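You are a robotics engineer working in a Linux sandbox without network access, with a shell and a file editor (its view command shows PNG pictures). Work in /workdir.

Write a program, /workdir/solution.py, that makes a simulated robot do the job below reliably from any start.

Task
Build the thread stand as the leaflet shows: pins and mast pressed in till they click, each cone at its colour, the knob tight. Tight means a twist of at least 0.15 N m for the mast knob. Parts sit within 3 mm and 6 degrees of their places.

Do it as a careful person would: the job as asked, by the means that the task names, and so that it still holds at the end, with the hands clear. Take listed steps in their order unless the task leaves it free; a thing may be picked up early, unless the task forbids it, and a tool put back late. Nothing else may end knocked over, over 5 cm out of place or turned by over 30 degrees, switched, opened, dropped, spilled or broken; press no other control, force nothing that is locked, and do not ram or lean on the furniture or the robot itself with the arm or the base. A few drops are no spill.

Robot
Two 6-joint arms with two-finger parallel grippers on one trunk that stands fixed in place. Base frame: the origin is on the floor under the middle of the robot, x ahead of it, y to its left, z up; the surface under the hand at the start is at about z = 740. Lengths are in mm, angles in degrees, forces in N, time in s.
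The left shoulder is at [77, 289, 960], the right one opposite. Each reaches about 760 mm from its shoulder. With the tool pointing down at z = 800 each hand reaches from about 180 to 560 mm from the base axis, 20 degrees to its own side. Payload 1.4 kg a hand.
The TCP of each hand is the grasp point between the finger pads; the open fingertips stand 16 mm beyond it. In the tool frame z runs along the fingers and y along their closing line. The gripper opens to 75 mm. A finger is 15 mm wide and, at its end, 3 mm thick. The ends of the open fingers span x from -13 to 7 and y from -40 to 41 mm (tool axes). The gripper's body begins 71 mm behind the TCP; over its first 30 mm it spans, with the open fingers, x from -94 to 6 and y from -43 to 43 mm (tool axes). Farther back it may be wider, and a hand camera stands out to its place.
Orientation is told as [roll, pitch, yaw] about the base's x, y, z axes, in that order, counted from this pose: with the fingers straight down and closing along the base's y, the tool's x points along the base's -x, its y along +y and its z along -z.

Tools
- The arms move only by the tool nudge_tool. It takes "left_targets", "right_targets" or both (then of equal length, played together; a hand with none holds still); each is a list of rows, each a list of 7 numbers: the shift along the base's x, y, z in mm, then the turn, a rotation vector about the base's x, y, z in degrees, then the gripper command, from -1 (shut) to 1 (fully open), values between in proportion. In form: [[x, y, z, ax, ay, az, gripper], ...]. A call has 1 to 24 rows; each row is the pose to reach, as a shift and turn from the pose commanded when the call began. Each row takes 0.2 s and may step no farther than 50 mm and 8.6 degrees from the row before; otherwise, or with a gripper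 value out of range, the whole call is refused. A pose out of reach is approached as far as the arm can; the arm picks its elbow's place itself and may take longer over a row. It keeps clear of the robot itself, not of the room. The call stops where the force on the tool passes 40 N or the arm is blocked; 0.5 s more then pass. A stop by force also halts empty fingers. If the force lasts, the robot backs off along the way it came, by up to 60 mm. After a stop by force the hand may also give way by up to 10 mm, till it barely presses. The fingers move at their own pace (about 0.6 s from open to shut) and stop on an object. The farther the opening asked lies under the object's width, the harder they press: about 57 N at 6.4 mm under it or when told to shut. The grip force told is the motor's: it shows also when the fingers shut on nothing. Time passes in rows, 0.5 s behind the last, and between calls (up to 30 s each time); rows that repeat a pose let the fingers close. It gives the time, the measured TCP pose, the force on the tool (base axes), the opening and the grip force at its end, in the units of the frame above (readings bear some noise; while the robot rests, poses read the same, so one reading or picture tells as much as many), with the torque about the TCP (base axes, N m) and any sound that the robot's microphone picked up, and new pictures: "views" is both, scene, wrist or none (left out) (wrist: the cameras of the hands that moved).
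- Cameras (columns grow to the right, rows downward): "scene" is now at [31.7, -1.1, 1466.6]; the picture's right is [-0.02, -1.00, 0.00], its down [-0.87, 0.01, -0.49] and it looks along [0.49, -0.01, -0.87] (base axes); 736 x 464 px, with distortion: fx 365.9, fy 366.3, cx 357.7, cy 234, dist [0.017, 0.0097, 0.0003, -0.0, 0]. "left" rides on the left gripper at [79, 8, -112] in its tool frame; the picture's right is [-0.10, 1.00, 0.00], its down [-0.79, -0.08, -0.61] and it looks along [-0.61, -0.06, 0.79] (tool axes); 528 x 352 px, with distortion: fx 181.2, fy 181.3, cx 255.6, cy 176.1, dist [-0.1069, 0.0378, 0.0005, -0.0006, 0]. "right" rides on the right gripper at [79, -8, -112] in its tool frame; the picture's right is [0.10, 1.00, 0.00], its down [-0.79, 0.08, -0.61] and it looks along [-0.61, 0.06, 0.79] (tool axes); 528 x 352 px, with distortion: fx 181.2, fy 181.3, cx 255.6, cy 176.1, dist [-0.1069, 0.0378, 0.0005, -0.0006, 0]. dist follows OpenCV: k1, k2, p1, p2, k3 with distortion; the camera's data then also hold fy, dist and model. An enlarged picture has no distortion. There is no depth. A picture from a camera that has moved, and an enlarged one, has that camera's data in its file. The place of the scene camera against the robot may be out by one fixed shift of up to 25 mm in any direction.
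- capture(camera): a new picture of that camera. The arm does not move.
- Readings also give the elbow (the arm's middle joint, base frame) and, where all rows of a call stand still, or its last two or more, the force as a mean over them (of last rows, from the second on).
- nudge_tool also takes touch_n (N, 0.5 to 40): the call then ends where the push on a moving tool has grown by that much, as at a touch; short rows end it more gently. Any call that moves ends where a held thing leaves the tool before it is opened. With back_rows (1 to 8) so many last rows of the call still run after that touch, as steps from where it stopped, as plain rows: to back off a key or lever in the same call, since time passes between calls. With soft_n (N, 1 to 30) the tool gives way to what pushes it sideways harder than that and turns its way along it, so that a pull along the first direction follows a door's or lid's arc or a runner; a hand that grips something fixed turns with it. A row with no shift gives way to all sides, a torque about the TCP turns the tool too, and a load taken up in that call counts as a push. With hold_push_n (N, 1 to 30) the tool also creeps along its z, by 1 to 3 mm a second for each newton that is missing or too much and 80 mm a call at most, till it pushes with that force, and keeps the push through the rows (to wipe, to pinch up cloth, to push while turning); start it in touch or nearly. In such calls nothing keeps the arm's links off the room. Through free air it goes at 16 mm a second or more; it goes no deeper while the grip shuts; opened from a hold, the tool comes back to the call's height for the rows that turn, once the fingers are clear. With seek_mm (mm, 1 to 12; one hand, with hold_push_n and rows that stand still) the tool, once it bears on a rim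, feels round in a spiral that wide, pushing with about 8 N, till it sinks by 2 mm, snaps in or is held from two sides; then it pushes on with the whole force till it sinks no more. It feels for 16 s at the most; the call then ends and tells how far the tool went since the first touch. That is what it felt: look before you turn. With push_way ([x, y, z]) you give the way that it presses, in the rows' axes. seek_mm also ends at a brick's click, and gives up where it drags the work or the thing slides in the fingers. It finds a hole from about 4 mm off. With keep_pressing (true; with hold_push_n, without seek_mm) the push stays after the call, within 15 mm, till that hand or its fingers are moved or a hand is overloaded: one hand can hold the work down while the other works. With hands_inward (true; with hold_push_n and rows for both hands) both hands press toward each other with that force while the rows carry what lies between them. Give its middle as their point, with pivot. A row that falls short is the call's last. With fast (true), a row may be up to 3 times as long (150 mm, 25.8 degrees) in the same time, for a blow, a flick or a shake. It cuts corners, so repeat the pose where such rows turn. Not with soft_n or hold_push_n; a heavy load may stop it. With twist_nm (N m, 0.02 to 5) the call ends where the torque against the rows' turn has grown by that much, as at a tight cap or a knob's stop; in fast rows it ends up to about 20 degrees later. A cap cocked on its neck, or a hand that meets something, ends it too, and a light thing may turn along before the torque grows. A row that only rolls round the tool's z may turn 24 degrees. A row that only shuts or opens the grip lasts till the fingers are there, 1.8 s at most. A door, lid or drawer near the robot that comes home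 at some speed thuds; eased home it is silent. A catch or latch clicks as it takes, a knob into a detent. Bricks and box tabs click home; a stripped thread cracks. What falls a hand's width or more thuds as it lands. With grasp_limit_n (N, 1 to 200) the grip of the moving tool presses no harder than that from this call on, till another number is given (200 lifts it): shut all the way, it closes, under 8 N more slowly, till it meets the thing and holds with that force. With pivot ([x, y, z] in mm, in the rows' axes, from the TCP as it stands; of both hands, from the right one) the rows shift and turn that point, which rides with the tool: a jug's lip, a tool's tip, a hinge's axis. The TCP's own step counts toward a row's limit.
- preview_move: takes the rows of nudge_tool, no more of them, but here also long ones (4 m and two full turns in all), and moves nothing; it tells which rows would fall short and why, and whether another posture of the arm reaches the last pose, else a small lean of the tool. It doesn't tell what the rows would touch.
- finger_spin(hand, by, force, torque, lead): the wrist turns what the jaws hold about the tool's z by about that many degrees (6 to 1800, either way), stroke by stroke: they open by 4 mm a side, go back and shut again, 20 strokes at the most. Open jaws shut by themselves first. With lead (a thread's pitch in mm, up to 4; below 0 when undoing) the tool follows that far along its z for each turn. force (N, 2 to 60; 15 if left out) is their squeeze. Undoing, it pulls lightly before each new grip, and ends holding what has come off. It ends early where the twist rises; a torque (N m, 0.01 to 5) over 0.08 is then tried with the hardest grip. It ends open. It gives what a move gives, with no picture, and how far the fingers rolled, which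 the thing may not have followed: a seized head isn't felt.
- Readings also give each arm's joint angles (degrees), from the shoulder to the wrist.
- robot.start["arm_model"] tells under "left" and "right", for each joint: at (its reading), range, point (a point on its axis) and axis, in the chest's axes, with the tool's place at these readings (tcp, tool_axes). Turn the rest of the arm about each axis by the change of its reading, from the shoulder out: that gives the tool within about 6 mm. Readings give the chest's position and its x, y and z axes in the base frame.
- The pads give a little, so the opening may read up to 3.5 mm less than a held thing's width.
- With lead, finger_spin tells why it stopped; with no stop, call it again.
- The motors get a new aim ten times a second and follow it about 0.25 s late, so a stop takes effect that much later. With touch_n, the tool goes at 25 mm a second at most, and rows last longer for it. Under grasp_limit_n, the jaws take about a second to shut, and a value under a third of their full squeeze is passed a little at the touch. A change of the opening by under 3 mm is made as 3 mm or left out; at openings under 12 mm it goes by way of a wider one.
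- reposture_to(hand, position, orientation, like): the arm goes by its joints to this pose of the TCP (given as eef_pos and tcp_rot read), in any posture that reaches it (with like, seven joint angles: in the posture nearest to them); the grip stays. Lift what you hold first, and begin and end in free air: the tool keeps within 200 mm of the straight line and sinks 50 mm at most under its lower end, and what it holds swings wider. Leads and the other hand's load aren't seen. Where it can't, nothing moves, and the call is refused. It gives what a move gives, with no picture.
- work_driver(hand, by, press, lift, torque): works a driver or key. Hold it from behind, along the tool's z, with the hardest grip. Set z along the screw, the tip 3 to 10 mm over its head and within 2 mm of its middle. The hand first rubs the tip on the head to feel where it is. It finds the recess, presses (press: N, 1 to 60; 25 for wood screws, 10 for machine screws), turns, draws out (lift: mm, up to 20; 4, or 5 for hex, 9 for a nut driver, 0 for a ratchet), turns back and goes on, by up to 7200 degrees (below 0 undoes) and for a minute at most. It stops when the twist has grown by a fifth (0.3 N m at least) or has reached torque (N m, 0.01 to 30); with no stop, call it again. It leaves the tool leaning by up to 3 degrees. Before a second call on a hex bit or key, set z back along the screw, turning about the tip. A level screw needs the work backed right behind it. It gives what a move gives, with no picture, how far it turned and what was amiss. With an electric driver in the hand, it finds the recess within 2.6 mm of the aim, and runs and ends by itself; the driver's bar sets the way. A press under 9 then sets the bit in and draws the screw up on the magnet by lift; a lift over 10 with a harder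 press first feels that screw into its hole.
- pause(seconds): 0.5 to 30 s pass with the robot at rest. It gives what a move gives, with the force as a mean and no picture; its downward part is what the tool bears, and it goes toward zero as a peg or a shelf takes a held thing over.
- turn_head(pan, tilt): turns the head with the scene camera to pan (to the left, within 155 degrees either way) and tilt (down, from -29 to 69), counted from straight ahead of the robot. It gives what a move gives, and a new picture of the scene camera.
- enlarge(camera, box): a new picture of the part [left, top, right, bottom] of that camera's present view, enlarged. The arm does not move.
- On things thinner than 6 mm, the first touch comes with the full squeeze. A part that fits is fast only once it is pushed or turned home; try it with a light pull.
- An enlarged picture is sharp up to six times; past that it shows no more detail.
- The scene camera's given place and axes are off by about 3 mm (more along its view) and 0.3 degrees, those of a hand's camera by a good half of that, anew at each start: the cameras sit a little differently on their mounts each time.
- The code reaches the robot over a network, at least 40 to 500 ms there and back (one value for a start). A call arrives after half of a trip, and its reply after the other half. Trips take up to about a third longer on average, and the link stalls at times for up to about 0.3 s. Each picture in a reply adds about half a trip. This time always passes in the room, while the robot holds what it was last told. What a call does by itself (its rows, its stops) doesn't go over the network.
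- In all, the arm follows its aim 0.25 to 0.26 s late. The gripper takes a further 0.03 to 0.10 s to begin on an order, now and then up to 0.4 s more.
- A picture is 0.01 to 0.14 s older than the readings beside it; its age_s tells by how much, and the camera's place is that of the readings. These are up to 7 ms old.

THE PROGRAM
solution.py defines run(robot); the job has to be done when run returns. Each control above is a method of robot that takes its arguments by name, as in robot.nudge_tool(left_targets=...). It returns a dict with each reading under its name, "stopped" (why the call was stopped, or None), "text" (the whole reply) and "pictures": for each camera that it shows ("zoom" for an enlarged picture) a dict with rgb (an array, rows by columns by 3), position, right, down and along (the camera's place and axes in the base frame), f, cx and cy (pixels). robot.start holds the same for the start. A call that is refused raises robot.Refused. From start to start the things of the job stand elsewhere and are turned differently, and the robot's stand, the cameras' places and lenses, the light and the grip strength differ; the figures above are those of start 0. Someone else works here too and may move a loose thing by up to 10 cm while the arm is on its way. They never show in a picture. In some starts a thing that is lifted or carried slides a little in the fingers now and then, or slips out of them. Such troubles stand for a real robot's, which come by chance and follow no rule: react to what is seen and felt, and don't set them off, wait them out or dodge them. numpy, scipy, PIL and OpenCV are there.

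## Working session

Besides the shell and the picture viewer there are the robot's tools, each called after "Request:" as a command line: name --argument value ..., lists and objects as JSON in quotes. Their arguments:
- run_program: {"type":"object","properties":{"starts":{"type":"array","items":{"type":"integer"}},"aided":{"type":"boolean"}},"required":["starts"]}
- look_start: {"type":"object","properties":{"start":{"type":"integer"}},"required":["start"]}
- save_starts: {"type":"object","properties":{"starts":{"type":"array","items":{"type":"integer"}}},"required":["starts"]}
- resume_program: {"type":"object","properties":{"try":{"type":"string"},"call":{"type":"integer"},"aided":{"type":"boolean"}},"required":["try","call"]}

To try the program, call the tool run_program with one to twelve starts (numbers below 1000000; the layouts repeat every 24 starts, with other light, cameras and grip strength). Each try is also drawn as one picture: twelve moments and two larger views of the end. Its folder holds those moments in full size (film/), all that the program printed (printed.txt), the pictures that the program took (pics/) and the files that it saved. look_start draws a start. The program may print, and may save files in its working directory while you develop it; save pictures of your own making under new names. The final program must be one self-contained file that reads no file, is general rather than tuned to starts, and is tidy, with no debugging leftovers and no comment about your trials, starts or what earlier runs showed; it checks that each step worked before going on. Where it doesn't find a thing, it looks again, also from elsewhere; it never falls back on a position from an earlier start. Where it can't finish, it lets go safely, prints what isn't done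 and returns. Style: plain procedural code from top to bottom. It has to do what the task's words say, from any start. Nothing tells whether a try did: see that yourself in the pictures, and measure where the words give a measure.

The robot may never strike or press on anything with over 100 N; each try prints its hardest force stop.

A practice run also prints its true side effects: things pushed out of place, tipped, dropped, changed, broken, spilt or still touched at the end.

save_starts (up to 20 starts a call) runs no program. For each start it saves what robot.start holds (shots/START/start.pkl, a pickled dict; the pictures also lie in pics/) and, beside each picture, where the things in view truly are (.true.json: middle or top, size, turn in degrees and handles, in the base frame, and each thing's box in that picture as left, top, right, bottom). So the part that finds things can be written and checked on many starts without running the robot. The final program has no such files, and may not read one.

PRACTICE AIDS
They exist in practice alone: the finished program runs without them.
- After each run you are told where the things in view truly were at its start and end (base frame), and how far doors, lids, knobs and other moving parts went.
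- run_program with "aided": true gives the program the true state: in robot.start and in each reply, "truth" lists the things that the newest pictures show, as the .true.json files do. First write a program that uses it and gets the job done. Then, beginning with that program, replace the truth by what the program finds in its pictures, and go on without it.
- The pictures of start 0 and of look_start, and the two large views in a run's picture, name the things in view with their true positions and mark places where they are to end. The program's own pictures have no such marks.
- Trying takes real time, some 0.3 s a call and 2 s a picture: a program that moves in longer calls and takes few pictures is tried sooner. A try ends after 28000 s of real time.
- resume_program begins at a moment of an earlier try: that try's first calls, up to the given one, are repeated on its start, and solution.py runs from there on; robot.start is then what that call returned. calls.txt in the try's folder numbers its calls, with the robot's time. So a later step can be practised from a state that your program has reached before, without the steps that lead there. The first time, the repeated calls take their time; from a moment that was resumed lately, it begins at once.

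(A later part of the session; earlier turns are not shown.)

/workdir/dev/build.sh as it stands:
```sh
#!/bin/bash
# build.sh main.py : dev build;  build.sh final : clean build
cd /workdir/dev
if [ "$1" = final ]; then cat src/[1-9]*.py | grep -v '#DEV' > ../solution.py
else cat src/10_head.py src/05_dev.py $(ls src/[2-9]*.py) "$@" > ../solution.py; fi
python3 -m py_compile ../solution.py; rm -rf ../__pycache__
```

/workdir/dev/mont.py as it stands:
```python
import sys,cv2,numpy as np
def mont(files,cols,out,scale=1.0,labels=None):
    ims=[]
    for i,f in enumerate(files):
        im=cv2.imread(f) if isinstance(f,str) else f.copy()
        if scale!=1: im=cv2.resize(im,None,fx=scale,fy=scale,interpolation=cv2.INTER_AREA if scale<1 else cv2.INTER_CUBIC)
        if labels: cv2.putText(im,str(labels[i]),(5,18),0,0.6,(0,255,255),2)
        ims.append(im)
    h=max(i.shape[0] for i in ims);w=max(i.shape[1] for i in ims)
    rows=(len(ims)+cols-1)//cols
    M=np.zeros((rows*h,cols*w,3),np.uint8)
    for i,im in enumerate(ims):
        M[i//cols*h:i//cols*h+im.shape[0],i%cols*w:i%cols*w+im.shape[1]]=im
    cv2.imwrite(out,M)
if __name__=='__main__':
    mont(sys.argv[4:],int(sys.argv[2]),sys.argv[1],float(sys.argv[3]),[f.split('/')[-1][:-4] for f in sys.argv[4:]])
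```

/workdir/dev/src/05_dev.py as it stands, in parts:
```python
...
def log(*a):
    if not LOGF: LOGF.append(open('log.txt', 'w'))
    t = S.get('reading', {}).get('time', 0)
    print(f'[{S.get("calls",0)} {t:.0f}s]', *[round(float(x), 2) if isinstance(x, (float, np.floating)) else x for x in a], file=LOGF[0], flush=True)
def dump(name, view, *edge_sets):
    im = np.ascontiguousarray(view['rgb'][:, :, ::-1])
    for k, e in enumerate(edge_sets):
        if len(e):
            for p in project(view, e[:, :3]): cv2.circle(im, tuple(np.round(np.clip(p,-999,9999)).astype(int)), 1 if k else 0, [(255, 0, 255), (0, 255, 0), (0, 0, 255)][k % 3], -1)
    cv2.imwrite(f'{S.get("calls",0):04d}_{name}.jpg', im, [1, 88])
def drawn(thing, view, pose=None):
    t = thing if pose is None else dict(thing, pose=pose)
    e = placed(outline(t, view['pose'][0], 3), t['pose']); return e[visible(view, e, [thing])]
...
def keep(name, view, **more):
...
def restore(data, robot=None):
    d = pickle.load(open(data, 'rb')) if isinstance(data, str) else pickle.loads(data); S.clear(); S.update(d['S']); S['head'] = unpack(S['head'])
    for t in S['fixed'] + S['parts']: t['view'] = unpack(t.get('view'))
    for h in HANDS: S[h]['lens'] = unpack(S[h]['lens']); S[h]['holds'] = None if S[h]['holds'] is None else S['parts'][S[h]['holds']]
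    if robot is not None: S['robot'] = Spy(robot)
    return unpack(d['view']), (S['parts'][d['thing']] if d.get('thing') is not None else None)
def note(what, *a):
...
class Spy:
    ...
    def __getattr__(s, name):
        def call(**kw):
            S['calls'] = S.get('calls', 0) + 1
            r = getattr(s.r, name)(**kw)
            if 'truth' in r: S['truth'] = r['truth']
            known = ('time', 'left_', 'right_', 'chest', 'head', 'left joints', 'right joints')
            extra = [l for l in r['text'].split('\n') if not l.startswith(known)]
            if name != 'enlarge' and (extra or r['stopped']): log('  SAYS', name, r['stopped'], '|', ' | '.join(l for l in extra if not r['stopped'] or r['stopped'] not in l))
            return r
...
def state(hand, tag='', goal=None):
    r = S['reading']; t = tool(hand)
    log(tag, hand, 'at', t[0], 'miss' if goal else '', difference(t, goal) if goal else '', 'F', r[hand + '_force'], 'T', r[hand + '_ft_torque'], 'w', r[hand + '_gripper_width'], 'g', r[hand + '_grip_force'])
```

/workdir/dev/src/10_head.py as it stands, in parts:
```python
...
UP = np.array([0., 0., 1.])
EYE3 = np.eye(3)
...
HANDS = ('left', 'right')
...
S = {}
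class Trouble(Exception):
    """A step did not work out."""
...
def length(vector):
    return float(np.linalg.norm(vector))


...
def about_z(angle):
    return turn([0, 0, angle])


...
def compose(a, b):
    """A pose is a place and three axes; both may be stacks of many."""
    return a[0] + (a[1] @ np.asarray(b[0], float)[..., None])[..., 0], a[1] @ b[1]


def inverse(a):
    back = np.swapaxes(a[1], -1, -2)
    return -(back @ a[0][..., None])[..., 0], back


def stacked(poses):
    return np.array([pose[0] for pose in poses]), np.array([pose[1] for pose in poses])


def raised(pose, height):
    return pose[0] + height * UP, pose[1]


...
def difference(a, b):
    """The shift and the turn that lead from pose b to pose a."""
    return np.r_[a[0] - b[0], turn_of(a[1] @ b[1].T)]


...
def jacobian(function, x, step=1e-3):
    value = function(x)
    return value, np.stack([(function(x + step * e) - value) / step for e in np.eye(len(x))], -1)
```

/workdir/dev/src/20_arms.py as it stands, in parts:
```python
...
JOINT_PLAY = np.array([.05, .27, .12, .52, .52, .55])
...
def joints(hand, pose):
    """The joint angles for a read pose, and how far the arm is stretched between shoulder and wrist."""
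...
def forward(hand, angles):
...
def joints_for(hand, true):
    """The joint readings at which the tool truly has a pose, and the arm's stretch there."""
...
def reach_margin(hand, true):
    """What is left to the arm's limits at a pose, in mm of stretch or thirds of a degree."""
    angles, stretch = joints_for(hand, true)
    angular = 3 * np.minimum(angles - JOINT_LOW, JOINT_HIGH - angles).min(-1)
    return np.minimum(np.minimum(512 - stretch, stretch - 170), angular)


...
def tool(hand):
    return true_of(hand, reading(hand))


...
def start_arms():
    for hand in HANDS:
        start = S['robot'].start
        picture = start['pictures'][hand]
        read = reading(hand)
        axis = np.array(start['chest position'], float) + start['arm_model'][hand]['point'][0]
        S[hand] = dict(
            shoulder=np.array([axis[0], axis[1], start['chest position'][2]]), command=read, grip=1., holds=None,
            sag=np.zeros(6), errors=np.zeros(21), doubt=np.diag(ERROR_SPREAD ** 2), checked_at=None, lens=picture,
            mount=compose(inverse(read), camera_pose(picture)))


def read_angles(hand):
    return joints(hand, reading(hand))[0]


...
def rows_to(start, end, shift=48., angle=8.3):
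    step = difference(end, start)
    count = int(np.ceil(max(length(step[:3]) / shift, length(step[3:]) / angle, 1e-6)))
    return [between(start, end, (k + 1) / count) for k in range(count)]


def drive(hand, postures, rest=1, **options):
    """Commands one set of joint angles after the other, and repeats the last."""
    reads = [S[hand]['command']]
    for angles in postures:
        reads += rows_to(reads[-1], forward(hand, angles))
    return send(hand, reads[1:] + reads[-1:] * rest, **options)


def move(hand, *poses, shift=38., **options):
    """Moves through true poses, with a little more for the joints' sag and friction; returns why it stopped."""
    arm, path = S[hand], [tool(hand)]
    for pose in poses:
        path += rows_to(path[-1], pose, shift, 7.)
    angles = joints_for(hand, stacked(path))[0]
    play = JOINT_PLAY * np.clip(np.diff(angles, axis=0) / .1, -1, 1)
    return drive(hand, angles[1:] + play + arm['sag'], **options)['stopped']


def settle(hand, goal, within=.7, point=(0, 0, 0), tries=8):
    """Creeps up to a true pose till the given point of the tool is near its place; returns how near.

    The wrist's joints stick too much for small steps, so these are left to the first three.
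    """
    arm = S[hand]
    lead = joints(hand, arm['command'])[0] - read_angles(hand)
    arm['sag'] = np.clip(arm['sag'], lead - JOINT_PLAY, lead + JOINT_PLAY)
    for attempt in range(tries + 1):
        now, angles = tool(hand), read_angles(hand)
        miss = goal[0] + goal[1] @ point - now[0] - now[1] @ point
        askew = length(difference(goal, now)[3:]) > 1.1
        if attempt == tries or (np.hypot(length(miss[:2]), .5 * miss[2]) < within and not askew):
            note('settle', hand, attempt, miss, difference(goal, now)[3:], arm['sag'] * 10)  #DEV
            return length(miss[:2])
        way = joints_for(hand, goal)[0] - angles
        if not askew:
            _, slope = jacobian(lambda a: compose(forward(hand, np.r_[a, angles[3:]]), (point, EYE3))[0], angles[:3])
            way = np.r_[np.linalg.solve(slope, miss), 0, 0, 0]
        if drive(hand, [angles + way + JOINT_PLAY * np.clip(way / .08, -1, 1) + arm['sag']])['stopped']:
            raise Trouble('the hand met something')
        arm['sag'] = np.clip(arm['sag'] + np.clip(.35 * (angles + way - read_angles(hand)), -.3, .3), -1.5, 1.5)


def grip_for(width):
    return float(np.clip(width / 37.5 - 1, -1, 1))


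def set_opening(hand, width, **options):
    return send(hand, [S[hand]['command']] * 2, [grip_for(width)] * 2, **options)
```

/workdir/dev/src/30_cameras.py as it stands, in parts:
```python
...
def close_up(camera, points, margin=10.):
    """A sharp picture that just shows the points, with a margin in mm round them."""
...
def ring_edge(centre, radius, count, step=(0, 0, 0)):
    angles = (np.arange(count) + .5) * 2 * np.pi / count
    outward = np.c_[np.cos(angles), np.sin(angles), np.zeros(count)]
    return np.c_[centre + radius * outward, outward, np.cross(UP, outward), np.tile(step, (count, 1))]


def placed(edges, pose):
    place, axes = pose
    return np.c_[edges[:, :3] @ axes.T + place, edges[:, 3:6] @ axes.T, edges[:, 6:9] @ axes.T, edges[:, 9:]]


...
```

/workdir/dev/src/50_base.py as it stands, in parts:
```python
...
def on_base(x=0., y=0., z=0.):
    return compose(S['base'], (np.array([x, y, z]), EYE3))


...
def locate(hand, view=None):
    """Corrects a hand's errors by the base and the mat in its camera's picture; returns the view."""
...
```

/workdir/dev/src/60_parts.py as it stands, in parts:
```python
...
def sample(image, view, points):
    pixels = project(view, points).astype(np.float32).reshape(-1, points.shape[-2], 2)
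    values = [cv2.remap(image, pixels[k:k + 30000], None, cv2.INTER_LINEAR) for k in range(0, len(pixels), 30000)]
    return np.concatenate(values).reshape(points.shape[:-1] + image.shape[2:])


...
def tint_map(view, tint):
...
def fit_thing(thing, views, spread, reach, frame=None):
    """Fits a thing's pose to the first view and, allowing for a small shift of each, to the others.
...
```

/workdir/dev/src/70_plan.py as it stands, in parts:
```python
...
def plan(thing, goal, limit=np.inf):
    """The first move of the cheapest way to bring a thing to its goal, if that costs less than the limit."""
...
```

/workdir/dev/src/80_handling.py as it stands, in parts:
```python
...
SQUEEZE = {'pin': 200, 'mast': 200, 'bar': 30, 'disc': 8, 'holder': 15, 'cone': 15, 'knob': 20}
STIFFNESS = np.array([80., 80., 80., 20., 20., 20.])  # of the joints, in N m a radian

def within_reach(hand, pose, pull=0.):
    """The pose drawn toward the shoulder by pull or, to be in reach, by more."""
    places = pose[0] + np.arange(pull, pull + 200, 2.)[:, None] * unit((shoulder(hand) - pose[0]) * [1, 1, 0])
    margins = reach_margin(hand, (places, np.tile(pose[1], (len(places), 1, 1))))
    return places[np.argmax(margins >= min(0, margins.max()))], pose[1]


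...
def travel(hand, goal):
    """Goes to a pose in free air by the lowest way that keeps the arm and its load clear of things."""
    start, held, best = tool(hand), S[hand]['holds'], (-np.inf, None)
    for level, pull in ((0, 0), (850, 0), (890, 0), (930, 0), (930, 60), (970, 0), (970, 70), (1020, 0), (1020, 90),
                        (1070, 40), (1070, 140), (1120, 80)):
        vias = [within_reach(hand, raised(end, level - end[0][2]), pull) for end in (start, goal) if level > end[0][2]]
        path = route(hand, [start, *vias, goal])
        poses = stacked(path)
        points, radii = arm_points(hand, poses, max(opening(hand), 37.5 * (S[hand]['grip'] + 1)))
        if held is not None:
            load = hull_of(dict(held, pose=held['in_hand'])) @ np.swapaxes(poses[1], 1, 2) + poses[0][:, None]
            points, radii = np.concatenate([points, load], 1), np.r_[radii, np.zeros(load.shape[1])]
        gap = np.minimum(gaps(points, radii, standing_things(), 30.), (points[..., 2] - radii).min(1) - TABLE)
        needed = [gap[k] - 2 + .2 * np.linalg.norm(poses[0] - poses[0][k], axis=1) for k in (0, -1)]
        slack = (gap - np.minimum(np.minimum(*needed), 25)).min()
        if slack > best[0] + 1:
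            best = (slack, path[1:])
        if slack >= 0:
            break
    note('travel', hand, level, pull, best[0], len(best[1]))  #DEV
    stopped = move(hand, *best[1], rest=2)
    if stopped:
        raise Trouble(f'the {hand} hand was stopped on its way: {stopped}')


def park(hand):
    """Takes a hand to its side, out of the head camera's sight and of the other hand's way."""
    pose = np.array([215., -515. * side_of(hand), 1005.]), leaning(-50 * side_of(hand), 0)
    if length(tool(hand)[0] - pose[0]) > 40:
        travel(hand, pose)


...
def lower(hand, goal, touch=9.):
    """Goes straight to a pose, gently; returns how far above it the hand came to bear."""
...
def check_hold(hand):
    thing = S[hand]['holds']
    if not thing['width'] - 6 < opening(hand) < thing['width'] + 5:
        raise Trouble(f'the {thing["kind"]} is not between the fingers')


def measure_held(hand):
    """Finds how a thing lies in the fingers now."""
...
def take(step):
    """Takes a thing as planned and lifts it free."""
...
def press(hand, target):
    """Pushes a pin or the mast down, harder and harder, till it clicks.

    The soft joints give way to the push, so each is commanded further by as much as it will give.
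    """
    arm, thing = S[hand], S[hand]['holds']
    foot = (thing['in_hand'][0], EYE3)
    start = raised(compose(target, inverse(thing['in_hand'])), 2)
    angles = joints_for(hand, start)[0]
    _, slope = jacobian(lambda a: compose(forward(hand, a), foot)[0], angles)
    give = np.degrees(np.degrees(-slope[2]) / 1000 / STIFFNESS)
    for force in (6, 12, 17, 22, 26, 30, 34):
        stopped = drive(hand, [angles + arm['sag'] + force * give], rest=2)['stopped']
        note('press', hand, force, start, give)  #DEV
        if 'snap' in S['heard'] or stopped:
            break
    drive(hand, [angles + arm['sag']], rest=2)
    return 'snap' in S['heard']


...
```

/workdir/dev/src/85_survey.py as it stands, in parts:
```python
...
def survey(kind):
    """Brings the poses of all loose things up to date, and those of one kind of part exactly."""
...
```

```bash
cd /workdir/runs/014_start13; grep -v ' found ' log.txt | cut -c1-260 | head -150
```

```text
[1 1s] travel left 0 0 5.0 9
[3 6s] travel right 0 0 5.0 9
[9 9s] travel left 0 0 5.0 16
[11 27s] locate left [-10.5  -1.3   2.1   0.4   0.8   0.4] 1.0 302 
[11 27s] travel left 0 0 5.0 5
[13 31s] locate left [-1.1  1.9 -1.6  0.1  0.  -0.3] 0.97 283 
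[13 31s] travel left 0 0 5.0 6
[15 34s] locate left [ 1.1 -1.2  1.1 -0.1  0.1  0. ] 1.0 305 
[15 34s] travel left 0 0 5.0 18
[16 39s] travel right 0 0 5.0 18
[18 44s] locate right [-18.4   3.6   1.5   4.9  -1.8   2.8] 0.9 252 
[18 44s] travel right 0 0 5.0 5
[20 48s] locate right [-3.3 -2.4 -3.7 -0.2 -0.3  0. ] 0.93 280 
[20 48s] travel right 0 0 5.0 7
[22 51s] locate right [-0.6 -3.7 -1.   0.  -0.6 -0.2] 0.96 285 
[22 51s] travel right 0 0 5.0 21
[23 57s] errors [ 0.1  0.4  0.   0.6 -0.5  0.4 -8.4 -0.8  2.3  0.2  1.2  0.1 -0.2 -0.1 -0.   0.3 -0.3  0.4 -0.  -0.   0. ] [ -0.2   0.6  -0.   -6.1  -1.8  -2.8 -33.   -9.3   7.8   2.    0.7  -2.1   0.2   0.1  -0.1   0.2  -0.8  -0.3   0.   -0.   -0.2]
[25 57s] say inspect pin 0.97 0.87 [-0.6 -1.3  0.3  0.2  0.3  0. ]
[26 57s] say inspect pin 0.96 0.87 [-0.5 -1.   0.  -0.   0.1  0. ]
[27 57s] say inspect pin 0.96 0.82 [-0.3 -0.2 -0.3 -0.3 -0.1 -0. ]
[28 57s] say inspect pin 0.94 0.87 [-0.7 -1.4  0.2  0.2  0.2 -0. ]
[28 57s] ==== PLAN pin right 7.34 from [  54. -348.  -18.] up to [  0.  52. -12.] last grip [-3.1 -0.8 60.1] tilt 37 margin 166 J [ -0.  31. 113.   6.  82. -10.] > tilt 38 margin 56 J [ 44.  54.  70.  26.  82. -10.] cpu 14
[28 57s] travel right 0 0 2.0 13
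[30 65s] locate right [-1.8  0.6  0.9  0.2 -0.1  0.1] 0.89 106 
[31 65s] take pin [ 0.3  0.5 -0.1 -0.   0.4  0. ] 0.93 None
[32 68s] settle right 1 [0.9 1.1 2.1] [-0.3 -0.6  0.5] [-3.3 -0.8  1.3 -0.5 -1.3 -5.1]
[37 75s] settle right 4 [ 0.8 -0.   0.9] [ 0.2 -0.1 -0.5] [-0.3 -2.   1.8 -2.9 -1.2 -4.7]
[38 77s] shut right at [ 481.8 -293.9  810.8] miss [-0.6  1.3 -0.5  0.   0.3  0.7] F [-1.2, 0.6, 0.5] T [-0.01, 0.03, 0.0] w 6.9 g 59.6
[40 80s] travel right 930 0 2.0 19
[42 85s] locate right [-0.2 -1.7 -2.1 -0.1 -0.3 -0.1] 0.96 157 
[43 85s] held pin [-3.  -2.   1.8  0.2 -2.9 -0.2] 0.88 w 6.9
[45 87s] locate right [ 0.8 -0.7 -0.4 -0.1 -0.1 -0.1] 0.94 149 
[46 87s] held pin [-0.   0.4  0.9 -0.3 -0.1  0.2] 0.92 w 6.9
[54 99s] settle right 8 [-1.1 -1.6 -2.2] [-0.3  0.2 -0.6] [ 0.5  1.5 -2.6  1.5 -0.8  0.6]
[55 99s]   SAYS nudge_tool stopped in row 4 (right hand): the force on the tool changed by as much as was asked; the commanded pose now lies on the row's line, as far along as the tool got | 
[56 100s]   SAYS nudge_tool stopped in row 3 (right hand): the force on the tool changed by as much as was asked; the commanded pose now lies on the row's line, as far along as the tool got | 
[57 104s] entered right at [429.  103.3 822.7] miss [ 2.1  1.1  5.6  0.6 -0.3 -0.2] F [1.7, 2.2, 2.9] T [-0.02, 0.03, -0.03] w 6.9 g 60.1
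[58 104s]   SAYS nudge_tool None | heard: snap
[58 105s] press 6 right at [427.1 102.9 811.5] miss [ 0.2  0.7 -7.7 -0.   0.2  0. ] F [-4.0, -4.1, 25.7] T [-0.07, 0.06, -0.03] w 6.9 g 60.2
[58 105s]    lead [ 0.1  1.5  1.2  2.1  0.3 -0. ] tau [ -0.  -12.7  -6.2  -0.4  -0.3   0.1] off [-0.   1.  -0.1 -0.7 -0.2  0.1]
[62 110s] travel right 0 0 2.0 21
[66 118s] say inspect pin 1.03 0.88 [-0.  -0.1 -0.2 -1.6 -0.7 -0. ]
[66 118s] say DONE pin [-0.  -0.1 -0.2]
[68 118s] say inspect disc 0.79 0.93 [-0.5 -0.6  0.  -0.   0.  -0. ]
[69 118s] say inspect disc 0.78 0.93 [-0.5 -0.5  0.   0.  -0.1 -0. ]
[70 118s] say inspect disc 0.81 0.91 [-0.4 -0.6  0.   0.1 -0.   0. ]
[71 118s] say inspect disc 0.83 0.93 [-0.6 -0.6  0.   0.1 -0.1  0. ]
[71 118s] ==== PLAN disc left 7.34 from [-109.  325.  -10.] up to [ 0. 52.  0.] last grip [-5.1 -1.4 12.4] tilt 15 margin 72 J [-17.  17. 138.   9.  90.  -2.] > tilt 15 margin 126 J [27. 40. 97. 27. 90. -3.] cpu 16
[71 118s] travel left 0 0 2.0 9
[73 126s] locate left [-0.2 -2.6  0.3 -0.   0.1 -0. ] 0.17 18 FAILED
[74 126s] take disc [-1.5  4.3 -0.7  0.6  0.4  0. ] 0.81 0.36
[75 129s] settle left 1 [-0.   0.8  1. ] [ 0.6  0.1 -0.1] [ 2.5 -0.8  2.2  0.6  2.1  7.8]
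[78 133s] settle left 2 [ 0.3  0.7 -0.4] [-0.   0.6  0.1] [ 1.9 -0.4 -0.9  1.2  3.7  7.8]
[79 136s] shut left at [314.  381.4 771.5] miss [-0.6  0.2  0.8 -0.1 -0.7  0.1] F [0.6, 0.1, -0.6] T [-0.03, 0.04, -0.03] w 47.6 g 7.0
[81 138s] travel left 890 0 2.78 14
[83 142s] locate left [ 0.5 -1.2  1.3 -0.2 -0.   0. ] 0.98 246 
[84 142s] held disc [ 0.6 -1.6 -0.2 -0.4 -0.5  0.1] 0.56 w 47.6
[86 145s] locate left [-0.   0.6 -0.1  0.  -0.   0.1] 1.0 231 
[87 145s] held disc [-0.  -0.4  0.9 -0.   0.1  0. ] 0.53 w 47.6
[89 149s] settle left 2 [-0.4 -0.4  1. ] [0.3 0.5 0.2] [ 3.2  2.6 -8.   2.4  3.9  8.2]
[90 153s] lowered left at [427.4 108.9 788. ] miss [ 0.5 -0.7  5.  -0.1 -0.  -0.1] F [-2.2, 1.0, 4.1] T [0.1, 0.01, -0.03] w 47.6 g 7.4
[93 158s] travel left 890 0 2.0 17
[96 163s] say inspect disc 0.82 0.97 [ 0.7 -0.2  0.   0.   0.  -0. ]
[96 163s] say DONE disc [ 0.7 -0.2  0. ]
[98 163s] say inspect holder 1.07 0.98 [-0.6 -0.4  0.  -0.1 -0.1 -0. ]
[99 163s] say inspect holder 1.02 0.97 [-0.6 -0.4  0.  -0.1 -0.1 -0. ]
[100 163s] say inspect holder 1.04 0.98 [-0.7 -0.3  0.  -0.1 -0.1 -0. ]
[101 163s] say inspect holder 1.01 0.97 [-0.5 -0.4  0.  -0.1 -0.1 -0. ]
[101 163s] ==== PLAN holder left 8.36 from [-142. -176.  -18.] up to [ 0. 52.  5.] last grip [-1.3  4.8 19.5] tilt 23 margin 101 J [ 60.  47.  88.  22.  85. -14.] > tilt 23 margin 154 J [ 26.  34. 106.  18.  83. -18.] cpu 18
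[101 163s] travel left 850 0 2.0 23
[104 178s] locate left [ 1.9  1.5 -1.3  0.1  0.3  0. ] 0.71 65 
[105 178s] take holder [-1.   0.1  2.5 -0.4  0.2 -0. ] 0.89 0.24
[106 180s] settle left 1 [ 0.2  1.7 -0.1] [-0.1 -0.2  0. ] [ 1.7  2.2 -6.   3.   3.6  7.8]
[108 184s] settle left 1 [ 0.1  0.9 -0.6] [ 0.6  0.2 -0.1] [ 1.7  4.  -2.3  1.4  3.5  7.6]
[109 186s] shut left at [ 286.1 -117.3  773. ] miss [ 0.3  0.4  0.  -0.4  0.1  0.1] F [-2.2, 1.4, 0.1] T [-0.03, -0.03, 0.03] w 24.4 g 16.0
[111 189s] travel left 890 0 2.0 14
[113 193s] locate left [ 1.   0.2  0.4  0.  -0.1  0. ] 1.0 230 
[114 193s] held holder [-0.5 -1.8 -0.5  0.2 -0.2 -0.1] 0.84 w 24.4
[116 195s] locate left [ 0.2 -0.5  0.4 -0.1  0.1 -0. ] 1.0 228 
[117 195s] held holder [ 0.1  0.   0.6  0.   0.1 -0. ] 0.82 w 24.4
[120 200s] settle left 3 [ 0.4 -0.6 -0. ] [0.4 0.  0. ] [ 2.5  2.4 -4.5  2.8  5.5  7.8]
[121 204s] lowered left at [427.  109.6 793. ] miss [-0.7 -0.8 -0.2 -0.1  0.1 -0.1] F [-0.9, 0.9, 6.2] T [-0.03, 0.08, -0.06] w 24.4 g 16.4
[124 210s] travel left 890 0 2.0 18
[127 214s] say inspect holder 0.78 0.95 [-0.7  0.4 -0.   0.  -0.2 -0. ]
[127 214s] say DONE holder [-0.7  0.4 -0. ]
[129 214s] say inspect yellow 0.88 0.71 [-0.6 -0.4 -0.   0.1 -0.1  0. ]
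[130 214s] say inspect green 0.86 0.73 [-0.1 -0.3 -0.1  0.1 -0.3  0. ]
[131 214s] say inspect red 0.79 0.66 [-0.1 -0.4 -0.1  0.  -0.2  0. ]
[132 214s] say inspect blue 0.83 0.71 [-0.1 -0.3 -0.   0.1 -0.2  0. ]
[132 214s] ==== PLAN yellow left 6.87 from [-14. 343. -18.] up to [ 0. 52.  5.] last grip [-3.  -0.8 50.9] tilt 23 margin 141 J [-15.  24. 120.  13.  90.  -1.] > tilt 23 margin 148 J [ 27.  30. 104.  23.  89.  -3.] cpu 19
[132 214s] travel left 890 0 2.0 10
[134 222s] locate left [ 0.3 -0.9  1.4 -0.3 -0.1 -0. ] 0.98 58 
[135 222s] take yellow [2.4 0.  0.6 0.2 0.  0. ] 0.73 None
[137 226s] settle left 2 [-1.   0.2  0.3] [ 0.  -0.1  0.4] [ 5.9  2.  -2.   2.3  6.1 10.2]
[144 237s] settle left 6 [-0.2 -0.5  0.6] [0.2 0.1 0.2] [ 4.3 -1.1  1.3  1.8  6.7 10.6]
[145 239s] shut left at [415.7 396.2 801.6] miss [ 0.1  0.9 -0.8  0.1 -0.1 -0.2] F [0.0, -0.5, -0.3] T [0.0, -0.03, 0.02] w 38.2 g 11.7
[147 242s] travel left 930 0 2.0 15
[149 246s] locate left [-0.5  0.2  0.1 -0.  -0.1  0. ] 1.0 229 
[150 246s] held yellow [ 1.2 -2.7 -0.1  0.7 -0.4 -0.3] 0.62 w 38.2
[152 248s] locate left [-0.6 -0.4 -0.1 -0.1 -0.  -0.1] 1.0 228 
[153 248s] held yellow [-0.1  0.6 -0.3 -0.3  0.4  0.1] 0.61 w 38.2
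[159 257s] settle left 6 [ 0.6 -0.2  0.4] [-0.3 -0.3 -0.1] [ 2.9  0.6 -4.9  2.   7.   9.8]
[160 261s] lowered left at [430.1 107.3 824. ] miss [ 0.1 -0.2  0.1  0.2  0.1  0.2] F [-1.0, 0.4, 3.5] T [0.01, 0.07, -0.02] w 38.2 g 11.3
[163 266s] travel left 0 0 5.0 15
[166 271s] say inspect yellow 0.84 0.64 [ 0.3  0.8 -0.  -0.1 -0.1  0. ]
[166 271s] say DONE yellow [ 0.3  0.8 -0. ]
[168 271s] say inspect mast 0.85 0.85 [-0.4 -0.4  0.1 -0.1  0.  -0. ]
[168 271s] ==== PLAN mast right 8.91 from [-191. -311.  -18.] up to [  0.   0. -12.] last grip [ -0.   -3.2 110.1] tilt 37 margin 64 J [ -3.  -3. 140.  52.  55. -92.] > tilt 38 margin 44 J [ 37.  50.  63.  48.  62. -44.] cpu 20
[168 271s] travel right 0 0 1.5 24
[171 281s] locate right [-0.7  0.2  0.2  0.  -0.1 -0. ] 0.95 276 
[172 281s] take mast [ 0.4  0.9 -0.2  0.5  0.5 -0.3] 0.82 0.86
[174 284s] settle right 2 [-1.2 -0.1 -0.4] [ 0.2  0.3 -0.1] [ 1.   1.7 -0.5 -0.4 -1.9  0.4]
[175 289s] settle right 0 [-0.4 -0.   1.6] [ 0.2  0.1 -0. ] [ 0.2  1.7 -0.5 -0.4 -1.9  0.4]
[176 290s] shut right at [ 239.2 -260.2  858.8] miss [-1.7  0.3 -2.1 -0.1  0.5  0. ] F [-1.7, -0.2, 0.7] T [-0.04, -0.03, 0.0] w 9.2 g 60.2
[178 293s] travel right 0 0 2.0 12
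[180 297s] locate right [-1.8 -0.1 -0.1 -0.2 -0.  -0. ] 0.98 168 
[181 297s] held mast [-1.3 -1.7 -0.4  0.2 -0.7  0.2] 0.99 w 9.0
[183 300s] locate right [-0.1  0.1  0.3 -0.  -0.  -0. ] 0.98 176 
[184 300s] held mast [-0.5  0.1 -0.9  0.  -0.4  0. ] 1.0 w 9.0
[190 308s] settle right 6 [-0.2  0.5  0.3] [-0.4  0.   0.3] [-0.3  1.9 -7.1  0.2 -1.9 -1.1]
[191 308s]   SAYS nudge_tool stopped in row 4 (right hand): the force on the tool changed by as much as was asked; the commanded pose now lies on the row's line, as far along as the tool got | 
[192 310s]   SAYS nudge_tool stopped in row 3 (right hand): the force on the tool changed by as much as was asked; the commanded pose now lies on the row's line, as far along as the tool got | 
[192 312s] entered right at [429.   52.7 874.7] miss [ 0.   1.  11.8  0.5  0.1 -0. ] F [0.0, 1.2, 3.2] T [-0.11, 0.03, -0.01] w 9.0 g 60.3
[193 312s]   SAYS nudge_tool stopped in row 3 (right hand): it sank and bears again, or is held from two sides; the commanded pose is now the measured one | the right tool went since the first touch: [-2.7, 3.0, -10.6]
[193 318s] sought right at [425.6  55.9 863.9] miss [-3.4  4.2  1.   0.3 -0.6 -0.1] F [0.3, -0.1, 4.2] T [-0.08, -0.01, -0.01] w 9.0 g 60.3
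[194 320s] press 6 right at [427.7  54.  859.9] miss [-1.2  2.3 -4.9  0.5  0.9 -0.1] F [-2.2, -4.0, 19.7] T [-0.32, 0.0, 0.02] w 9.0 g 59.5
[194 320s]    lead [-0.1  1.5  0.7  1.   1.4 -0.8] tau [-0.7 -9.1 -4.4  0.4 -0.5  0.2] off [ 0.   0.8 -0.2 -0.4 -0.8  0.5]
[195 320s]   SAYS nudge_tool None | heard: snap
[195 321s] press 12 right at [425.6  51.2 848.9] miss [ -3.4  -0.4 -16.    0.1   2.4  -0. ] F [-7.0, -9.5, 36.1] T [-0.21, -0.78, -0.15] w 9.2 g 60.1
[195 321s]    lead [ 0.3  2.3  1.9  1.2  2.9 -0.8] tau [ -1.3 -17.   -7.6   0.9  -0.8   0.2] off [-0.3  2.1 -0.2 -0.1 -1.6  0.4]
[199 327s] travel right 0 0 2.0 24
[203 334s] say inspect mast 0.79 0.93 [-0.4 -0.2  0.  -0.2  0.1  0. ]
[203 334s] say DONE mast [-0.4 -0.2  0. ]
[205 334s] say inspect bar 0.7 0.84 [-0.4 -0.3 -0.  -0.   0.1 -0. ]
[205 334s] ==== PLAN bar left 9.48 from [-170.   11.  -10.] up to [  0.   0. 148.] last grip [ 0.  34.2 10.1] tilt 15 margin 90 J [ 44.  21. 133.  15.  80. -45.] > tilt 15 margin 59 J [ 29.  34.  71.  67.  78. -60.] cpu 21
[205 334s] travel left 850 0 2.0 26
[208 344s] locate left [ 3.1 -1.8 -0.1  0.3 -0.   0. ] 1.0 158 
[209 344s] take bar [-0.3  0.1  0.2 -0.3  0.3 -0.1] 0.91 0.82
[212 348s] settle left 3 [0.2 0.5 0. ] [ 0.1 -0.1  0.8] [10.   0.2 -2.   1.5  8.2 15. ]
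[213 348s]   SAYS nudge_tool stopped in row 6 (left hand): the force on the tool changed by as much as was asked; the commanded pose now lies on the row's line, as far along as the tool got | 
[214 351s]   SAYS nudge_tool stopped in row 2 (left hand): the force on the tool changed by as much as was asked; the commanded pose now lies on the row's line, as far along as the tool got | 
[222 362s] settle left 8 [ 1.9 -2.  -1.1] [-1.2 -0.8 -0.1] [ -1.    9.   -0.  -15.    0.6   3. ]
[223 364s] shut left at [260.5  98.7 770.1] miss [ 0.2  0.7  1.   1.1  0.1 -0.1] F [-2.4, 3.1, 23.0] T [0.05, 0.04, -0.07] w 17.5 g 29.2
[225 367s] travel left 930 0 0.49 11
[227 370s] locate left [-0.7 -0.4  0.2  0.1  0.   0.2] 0.98 162 
[228 370s] held bar [-0.1 -1.8  0.3  0.2  0.3 -0.1] 0.98 w 17.2
[230 373s] locate left [-0.1 -0.4  0.2  0.   0.   0. ] 1.0 160 
[231 373s] held bar [-0.5 -0.8  0.2  0.1 -0.2 -0.1] 0.98 w 17.2
[238 382s] settle left 7 [ 0.6 -0.4  0.5] [0.3 0.3 0.1] [ 1.1 -0.6 -1.2 -4.5  1.8  4.3]
[239 384s] lowered left at [433.9  88.9 928.4] miss [ 0.7  0.  -0.2 -0.1 -0.1  0. ] F [0.2, 0.4, 5.1] T [-0.11, 0.07, -0.01] w 17.2 g 29.7
```

```bash
cd /workdir/runs/014_start13; tail -n +176 log.txt | cut -c1-200; python3 ../../dev/mont.py ../../dev/a.png 4 0.75 *_take.jpg *_put.jpg 0043_held.jpg 0087_held.jpg 0184_held.jpg 0231_held.jpg
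```

```text
(no output)
```

View /workdir/dev/a.png

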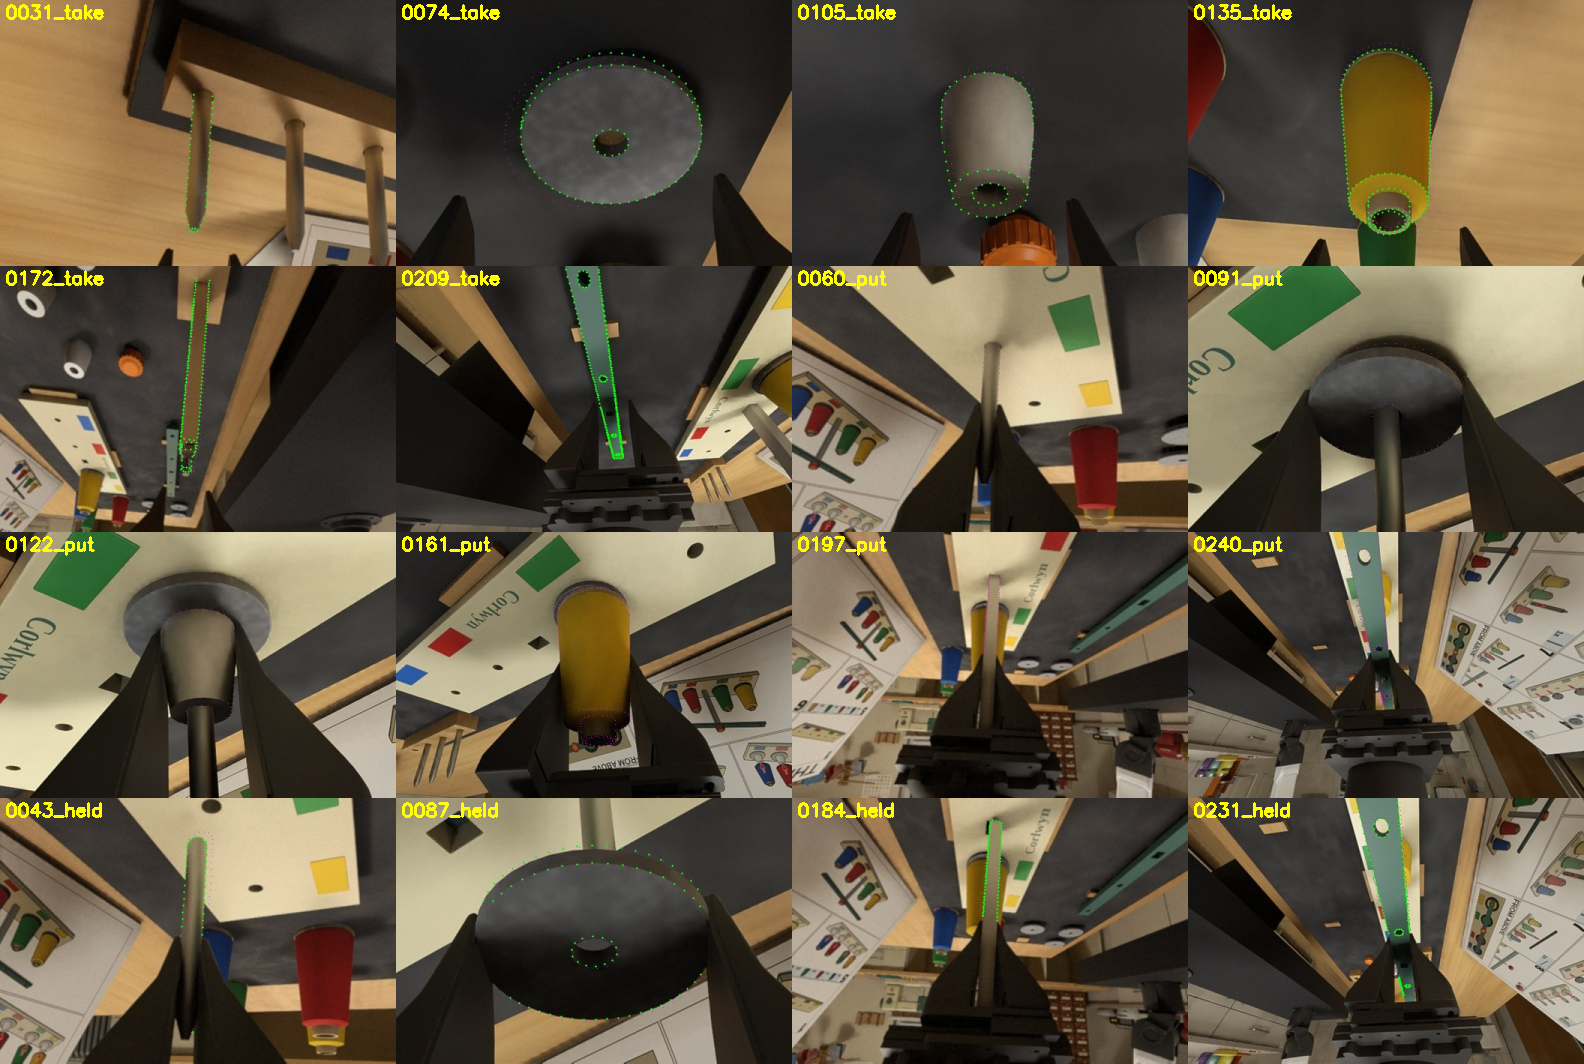

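```bash
cd /workdir/dev; tail -4 ../runs/014_start13/calls.txt | cut -c1-200; ls ../runs/014_start13/*.pkl | tail -3; python3 - <<'E'
s=open('src/20_arms.py').read()
a=s.index('def move(')
b=s.index('def grip_for')
s=s[:a]+'''def move(hand, *poses, shift=38., **options):
    """Moves through true poses, with a little more for the joints' friction; returns why it stopped."""
    path = [tool(hand)]
    for pose in poses:
        path += rows_to(path[-1], pose, shift, 7.)
    angles = joints_for(hand, stacked(path))[0]
    return drive(hand, angles[1:] + JOINT_PLAY * np.clip(np.diff(angles, axis=0) / .1, -1, 1), **options)['stopped']


def anchor(hand):
    """In free air the command cannot lie farther off than the joints' friction allows; the rest is sag or drift."""
    angles = read_angles(hand)
    lead = joints(hand, S[hand]['command'])[0] - angles
    S[hand]['command'] = forward(hand, angles + np.clip(lead, -JOINT_PLAY, JOINT_PLAY))


def settle(hand, goal, within=.7, point=(0, 0, 0), tries=8):
    """Creeps up to a true pose till the given point of the tool is near its place; returns how near.

    The wrist's joints stick too much for small steps, so these are left to the first three.
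    """
    for attempt in range(tries + 1):
        anchor(hand)
        now, angles = tool(hand), read_angles(hand)
        miss = goal[0] + goal[1] @ point - now[0] - now[1] @ point
        askew = length(difference(goal, now)[3:]) > 1.1
        if attempt == tries or (np.hypot(length(miss[:2]), .5 * miss[2]) < within and not askew):
            note('settle', hand, attempt, miss, difference(goal, now)[3:])  #DEV
            return length(miss[:2])
        way = joints_for(hand, goal)[0] - angles
        if not askew:
            _, slope = jacobian(lambda a: compose(forward(hand, np.r_[a, angles[3:]]), (point, EYE3))[0], angles[:3])
            way = np.r_[np.linalg.solve(slope, miss), 0, 0, 0]
        command = angles + way + JOINT_PLAY * np.clip(way / .08, -1, 1)
        if drive(hand, [command], rest=2)['stopped']:
            raise Trouble('the hand met something')
        S[hand]['command'] = forward(hand, command - np.clip(.35 * (angles + way - read_angles(hand)), -.2, .2))


'''+s[b:]
s=s.replace("sag=np.zeros(6), ","")
open('src/20_arms.py','w').write(s)
s=open('src/80_handling.py').read()
s=s.replace("[80., 80., 80., 20., 20., 20.]","[300., 430., 260., 20., 20., 20.]").replace("angles + arm['sag'] + force","angles + force").replace("[angles + arm['sag']]","[angles]").replace("arm, thing = S[hand], S[hand]['holds']","thing = S[hand]['holds']")
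s=s.replace("""        raise Trouble(f'the {hand} hand was stopped on its way: {stopped}')
""","""        raise Trouble(f'the {hand} hand was stopped on its way: {stopped}')
    anchor(hand)
""")
open('src/80_handling.py','w').write(s)
s=open('src/05_dev.py').read()
s=s.replace("""            r = getattr(s.r, name)(**kw)
""","""            r = getattr(s.r, name)(**kw)
            if name == 'nudge_tool':
                with open('trace.pkl', 'ab') as f: pickle.dump((S['calls'], kw, {k: x for k, x in r.items() if k not in ('pictures', 'text', 'truth')}, {h: (S[h]['command'], S[h]['shoulder']) for h in HANDS}), f)
""")
open('src/05_dev.py','w').write(s)
E
cat > x5.py <<'E'
def run(robot):
    restore('/workdir/runs/014_start13/0246_survey.pkl', robot)
    for h in HANDS: anchor(h)
    survey('knob'); knob = [t for t in S['parts'] if t['kind'] == 'knob'][0]
    goal = on_base(0, 0, 156.3)
    step = plan(knob, goal); note('plan', step); h = step['hand']
    take(step)
    target = compose(compose(step['give'], inverse(step['take'])), step['from'])
    def aim(height, yaw=0.): return compose((target[0] + height * UP, about_z(yaw) @ target[1]), inverse(knob['in_hand']))
    yaws = np.arange(-180, 181, 4.); ok = reach_margin(h, stacked([aim(12, y) for y in yaws])) > 10
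    log('yaws', yaws[ok].min(), yaws[ok].max(), ok.sum() * 4); hi, lo = min(yaws[ok].max(), 70), max(yaws[ok].min(), -70)
    travel(h, within_reach(h, aim(30, hi))); locate(h); measure_held(h)
    move(h, aim(13, hi), shift=10, rest=2); locate(h); measure_held(h); settle(h, aim(12, hi), .6, knob['in_hand'][0])
    top = goal[0] + 8 * UP; mast = [t for t in S['parts'] if t['kind'] == 'mast'][0]
    def look(name):
        v = close_up(h, top, 25); dump(name, v, drawn(mast, v)); v = close_up('scene', top, 25); dump(name + 'S', v, drawn(mast, v))
    look('over')
    log('left', lower(h, aim(0, hi), 5.)); state(h, 'down', aim(0, hi)); look('down')
    z = tool(h)[0][2] - aim(0, hi)[0][2]
    for k in range(8):
        st = move(h, *[aim(z - (5 if k == 0 else 1.5), y) for y in np.arange(hi - 6, lo - 1, -6.)], twist_nm=.3); state(h, f'stroke {k}', aim(0, lo))
        yaw = lo if not st else float(min(yaws, key=lambda y: length(difference(tool(h), aim(0, y))[3:])))
        if k % 2 == 0: look('turned')
        set_opening(h, 36); state(h, 'open', aim(0, yaw))
        move(h, *[aim(z, y) for y in np.arange(yaw + 6, hi + 1, 6.)], aim(z, hi)); settle(h, aim(z, hi), 1.)
        v = close_up(h, top, 25); knob['pose'] = (target[0] + z * UP, target[1]); S[h]['holds'] = None
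        p, sh = fit_thing(knob, [v], (1, 1, 3, 1, 1, 1), 3.); log('knob', p[0] - goal[0], p[1][:, 2], sh); dump('free', v, drawn(knob, v, p)); S[h]['holds'] = knob
        if k < 7: set_opening(h, 0, grasp_limit_n=20); state(h, 'shut', aim(0, hi))
    S[h]['holds'] = None; move(h, raised(tool(h), 30)); park(h); keep('end', None); v = close_up('scene', top, 25); dump('endS', v)
E
./build.sh x5.py
```

```text
243 394.3 s nudge_tool
244 395.5 s nudge_tool
245 395.8 s enlarge
246 396.4 s enlarge
../runs/014_start13/0231_held.pkl
../runs/014_start13/0246_inspect.pkl
../runs/014_start13/0246_survey.pkl
```

Request:
resume_program --try "014_start13" --call 246

```text
start 13: the program crashed; ended at 405 s after 5 calls; force stops 0; side effects: none; picture: runs/015_start13/film.png
truly, at the start (base frame, mm): felt disc middle [330.0, 385.0, 761.0], turned -90.0 degrees; cone holder middle [375.0, -168.0, 766.0], turned -86.0 degrees; yellow overlock cone middle [425.0, 403.0, 793.0], turned 90.0 degrees; felt disc middle [330.0, 300.0, 761.0], turned -90.0 degrees; cone holder middle [298.0, -116.0, 766.0], turned -33.0 degrees; green overlock cone middle [541.0, 420.0, 793.0], turned -57.0 degrees; felt disc middle [245.0, 385.0, 761.0], turned -90.0 degrees; cone holder middle [334.0, -267.0, 766.0], turned 99.0 degrees; red overlock cone middle [415.0, 300.0, 793.0], turned -90.0 degrees; felt disc middle [245.0, 300.0, 761.0], turned -90.0 degrees; cone holder middle [387.0, -229.0, 766.0], turned 3.0 degrees; blue overlock cone middle [512.0, 278.0, 793.0], turned -163.0 degrees; thread guide bar middle [270.0, 70.0, 763.0], turned -90.0 degrees; spool pin middle [495.0, -152.0, 792.0], turned -90.0 degrees; spool pin middle [495.0, -197.0, 792.0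], turned -90.0 degrees; spool pin middle [495.0, -242.0, 792.0], turned -90.0 degrees
truly, at the end (base frame, mm): felt disc middle [440.0, 111.0, 771.0], turned -137.0 degrees; cone holder middle [375.0, -168.0, 766.0], turned -86.0 degrees; yellow overlock cone middle [440.0, 113.0, 816.0], turned 44.0 degrees; felt disc middle [330.0, 300.0, 761.0], turned -90.0 degrees; cone holder middle [439.0, 112.0, 789.0], turned -3.0 degrees; green overlock cone middle [541.0, 420.0, 793.0], turned -57.0 degrees; felt disc middle [245.0, 385.0, 761.0], turned -90.0 degrees; cone holder middle [334.0, -267.0, 766.0], turned 99.0 degrees; red overlock cone middle [415.0, 300.0, 793.0], turned -90.0 degrees; felt disc middle [245.0, 300.0, 761.0], turned -90.0 degrees; cone holder middle [387.0, -229.0, 766.0], turned 3.0 degrees; blue overlock cone middle [512.0, 278.0, 793.0], turned -162.0 degrees; thread guide bar middle [440.0, 60.0, 921.0], turned -90.0 degrees; spool pin middle [495.0, -152.0, 792.0], turned -90.0 degrees; spool pin middle [495.0, -197.0, 792.0], turned -90.0 degrees; spool pin middle [495.0, -242.0, 792.0], turned -90.0 degrees
Traceback (most recent call last):
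  File "solution.py", line 1680, in run
    take(step)
    ~~~~^^^^^^
  File "solution.py", line 1411, in take
    raise Trouble(f'the {kind} is not where it was')
<run_path>.Trouble: the knob is not where it was
```

```bash
cd /workdir/runs/015*; grep -v ' found ' log.txt | cut -c1-230 | head -120
```

```text
[248 396s] say inspect knob 0.93 0.64 [-0.3 -0.3 -0.  -0.1 -0.  -0. ]
[248 396s] ==== PLAN knob right 12.24 from [-122. -230.  -18.] up to [  0.   0. 156.] last grip [-3.3 -5.7 17.5] tilt 37 margin 36 J [ 16.  20. 147.  -9.  67. -35.] > tilt 38 margin 41 J [ 38.  41.  62.  51.  70. -29.] cpu 1
[248 396s] travel right 850 0 2.0 21
[250 403s] locate right [ 1.7 -0.  -0.7  0.2 -0.2  0. ] 0.78 124 
[251 403s] take knob [-1.2 -0.  -0.5 -0.3  0.  -0. ] 0.37 0.0
```

```bash
cd /workdir/runs/015*; python3 ../../dev/mont.py ../../dev/a.png 2 1.3 *_take.jpg *_inspect.jpg; cd ../../dev; cat > q.py <<'E'
from off import *
v,t=restore(glob.glob('/workdir/runs/015*/*_take.pkl')[0]); print(S['grey']); tint_map(v,'knob')
print(sample(v['hsv'],v,placed(ring_edge(12*UP,8,6),t['pose'])[:,:3]).round(2).tolist())
E
python3 q.py
```

```text
{'scene': array([0.3, 0.2, 0.2], dtype=float32), 'left': array([0.2, 0.2, 0.2], dtype=float32), 'right': array([0.2, 0.2, 0.2], dtype=float32)}
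[[21.670000076293945, 0.75, 0.5600000023841858], [22.25, 0.8399999737739563, 0.5], [23.18000030517578, 0.8899999856948853, 0.4399999976158142], [17.40999984741211, 0.9300000071525574, 0.1899999976158142], [16.030000686645508, 0.8999999761581421, 0.20000000298023224], [15.109999656677246, 0.9800000190734863, 0.17000000178813934]]
```

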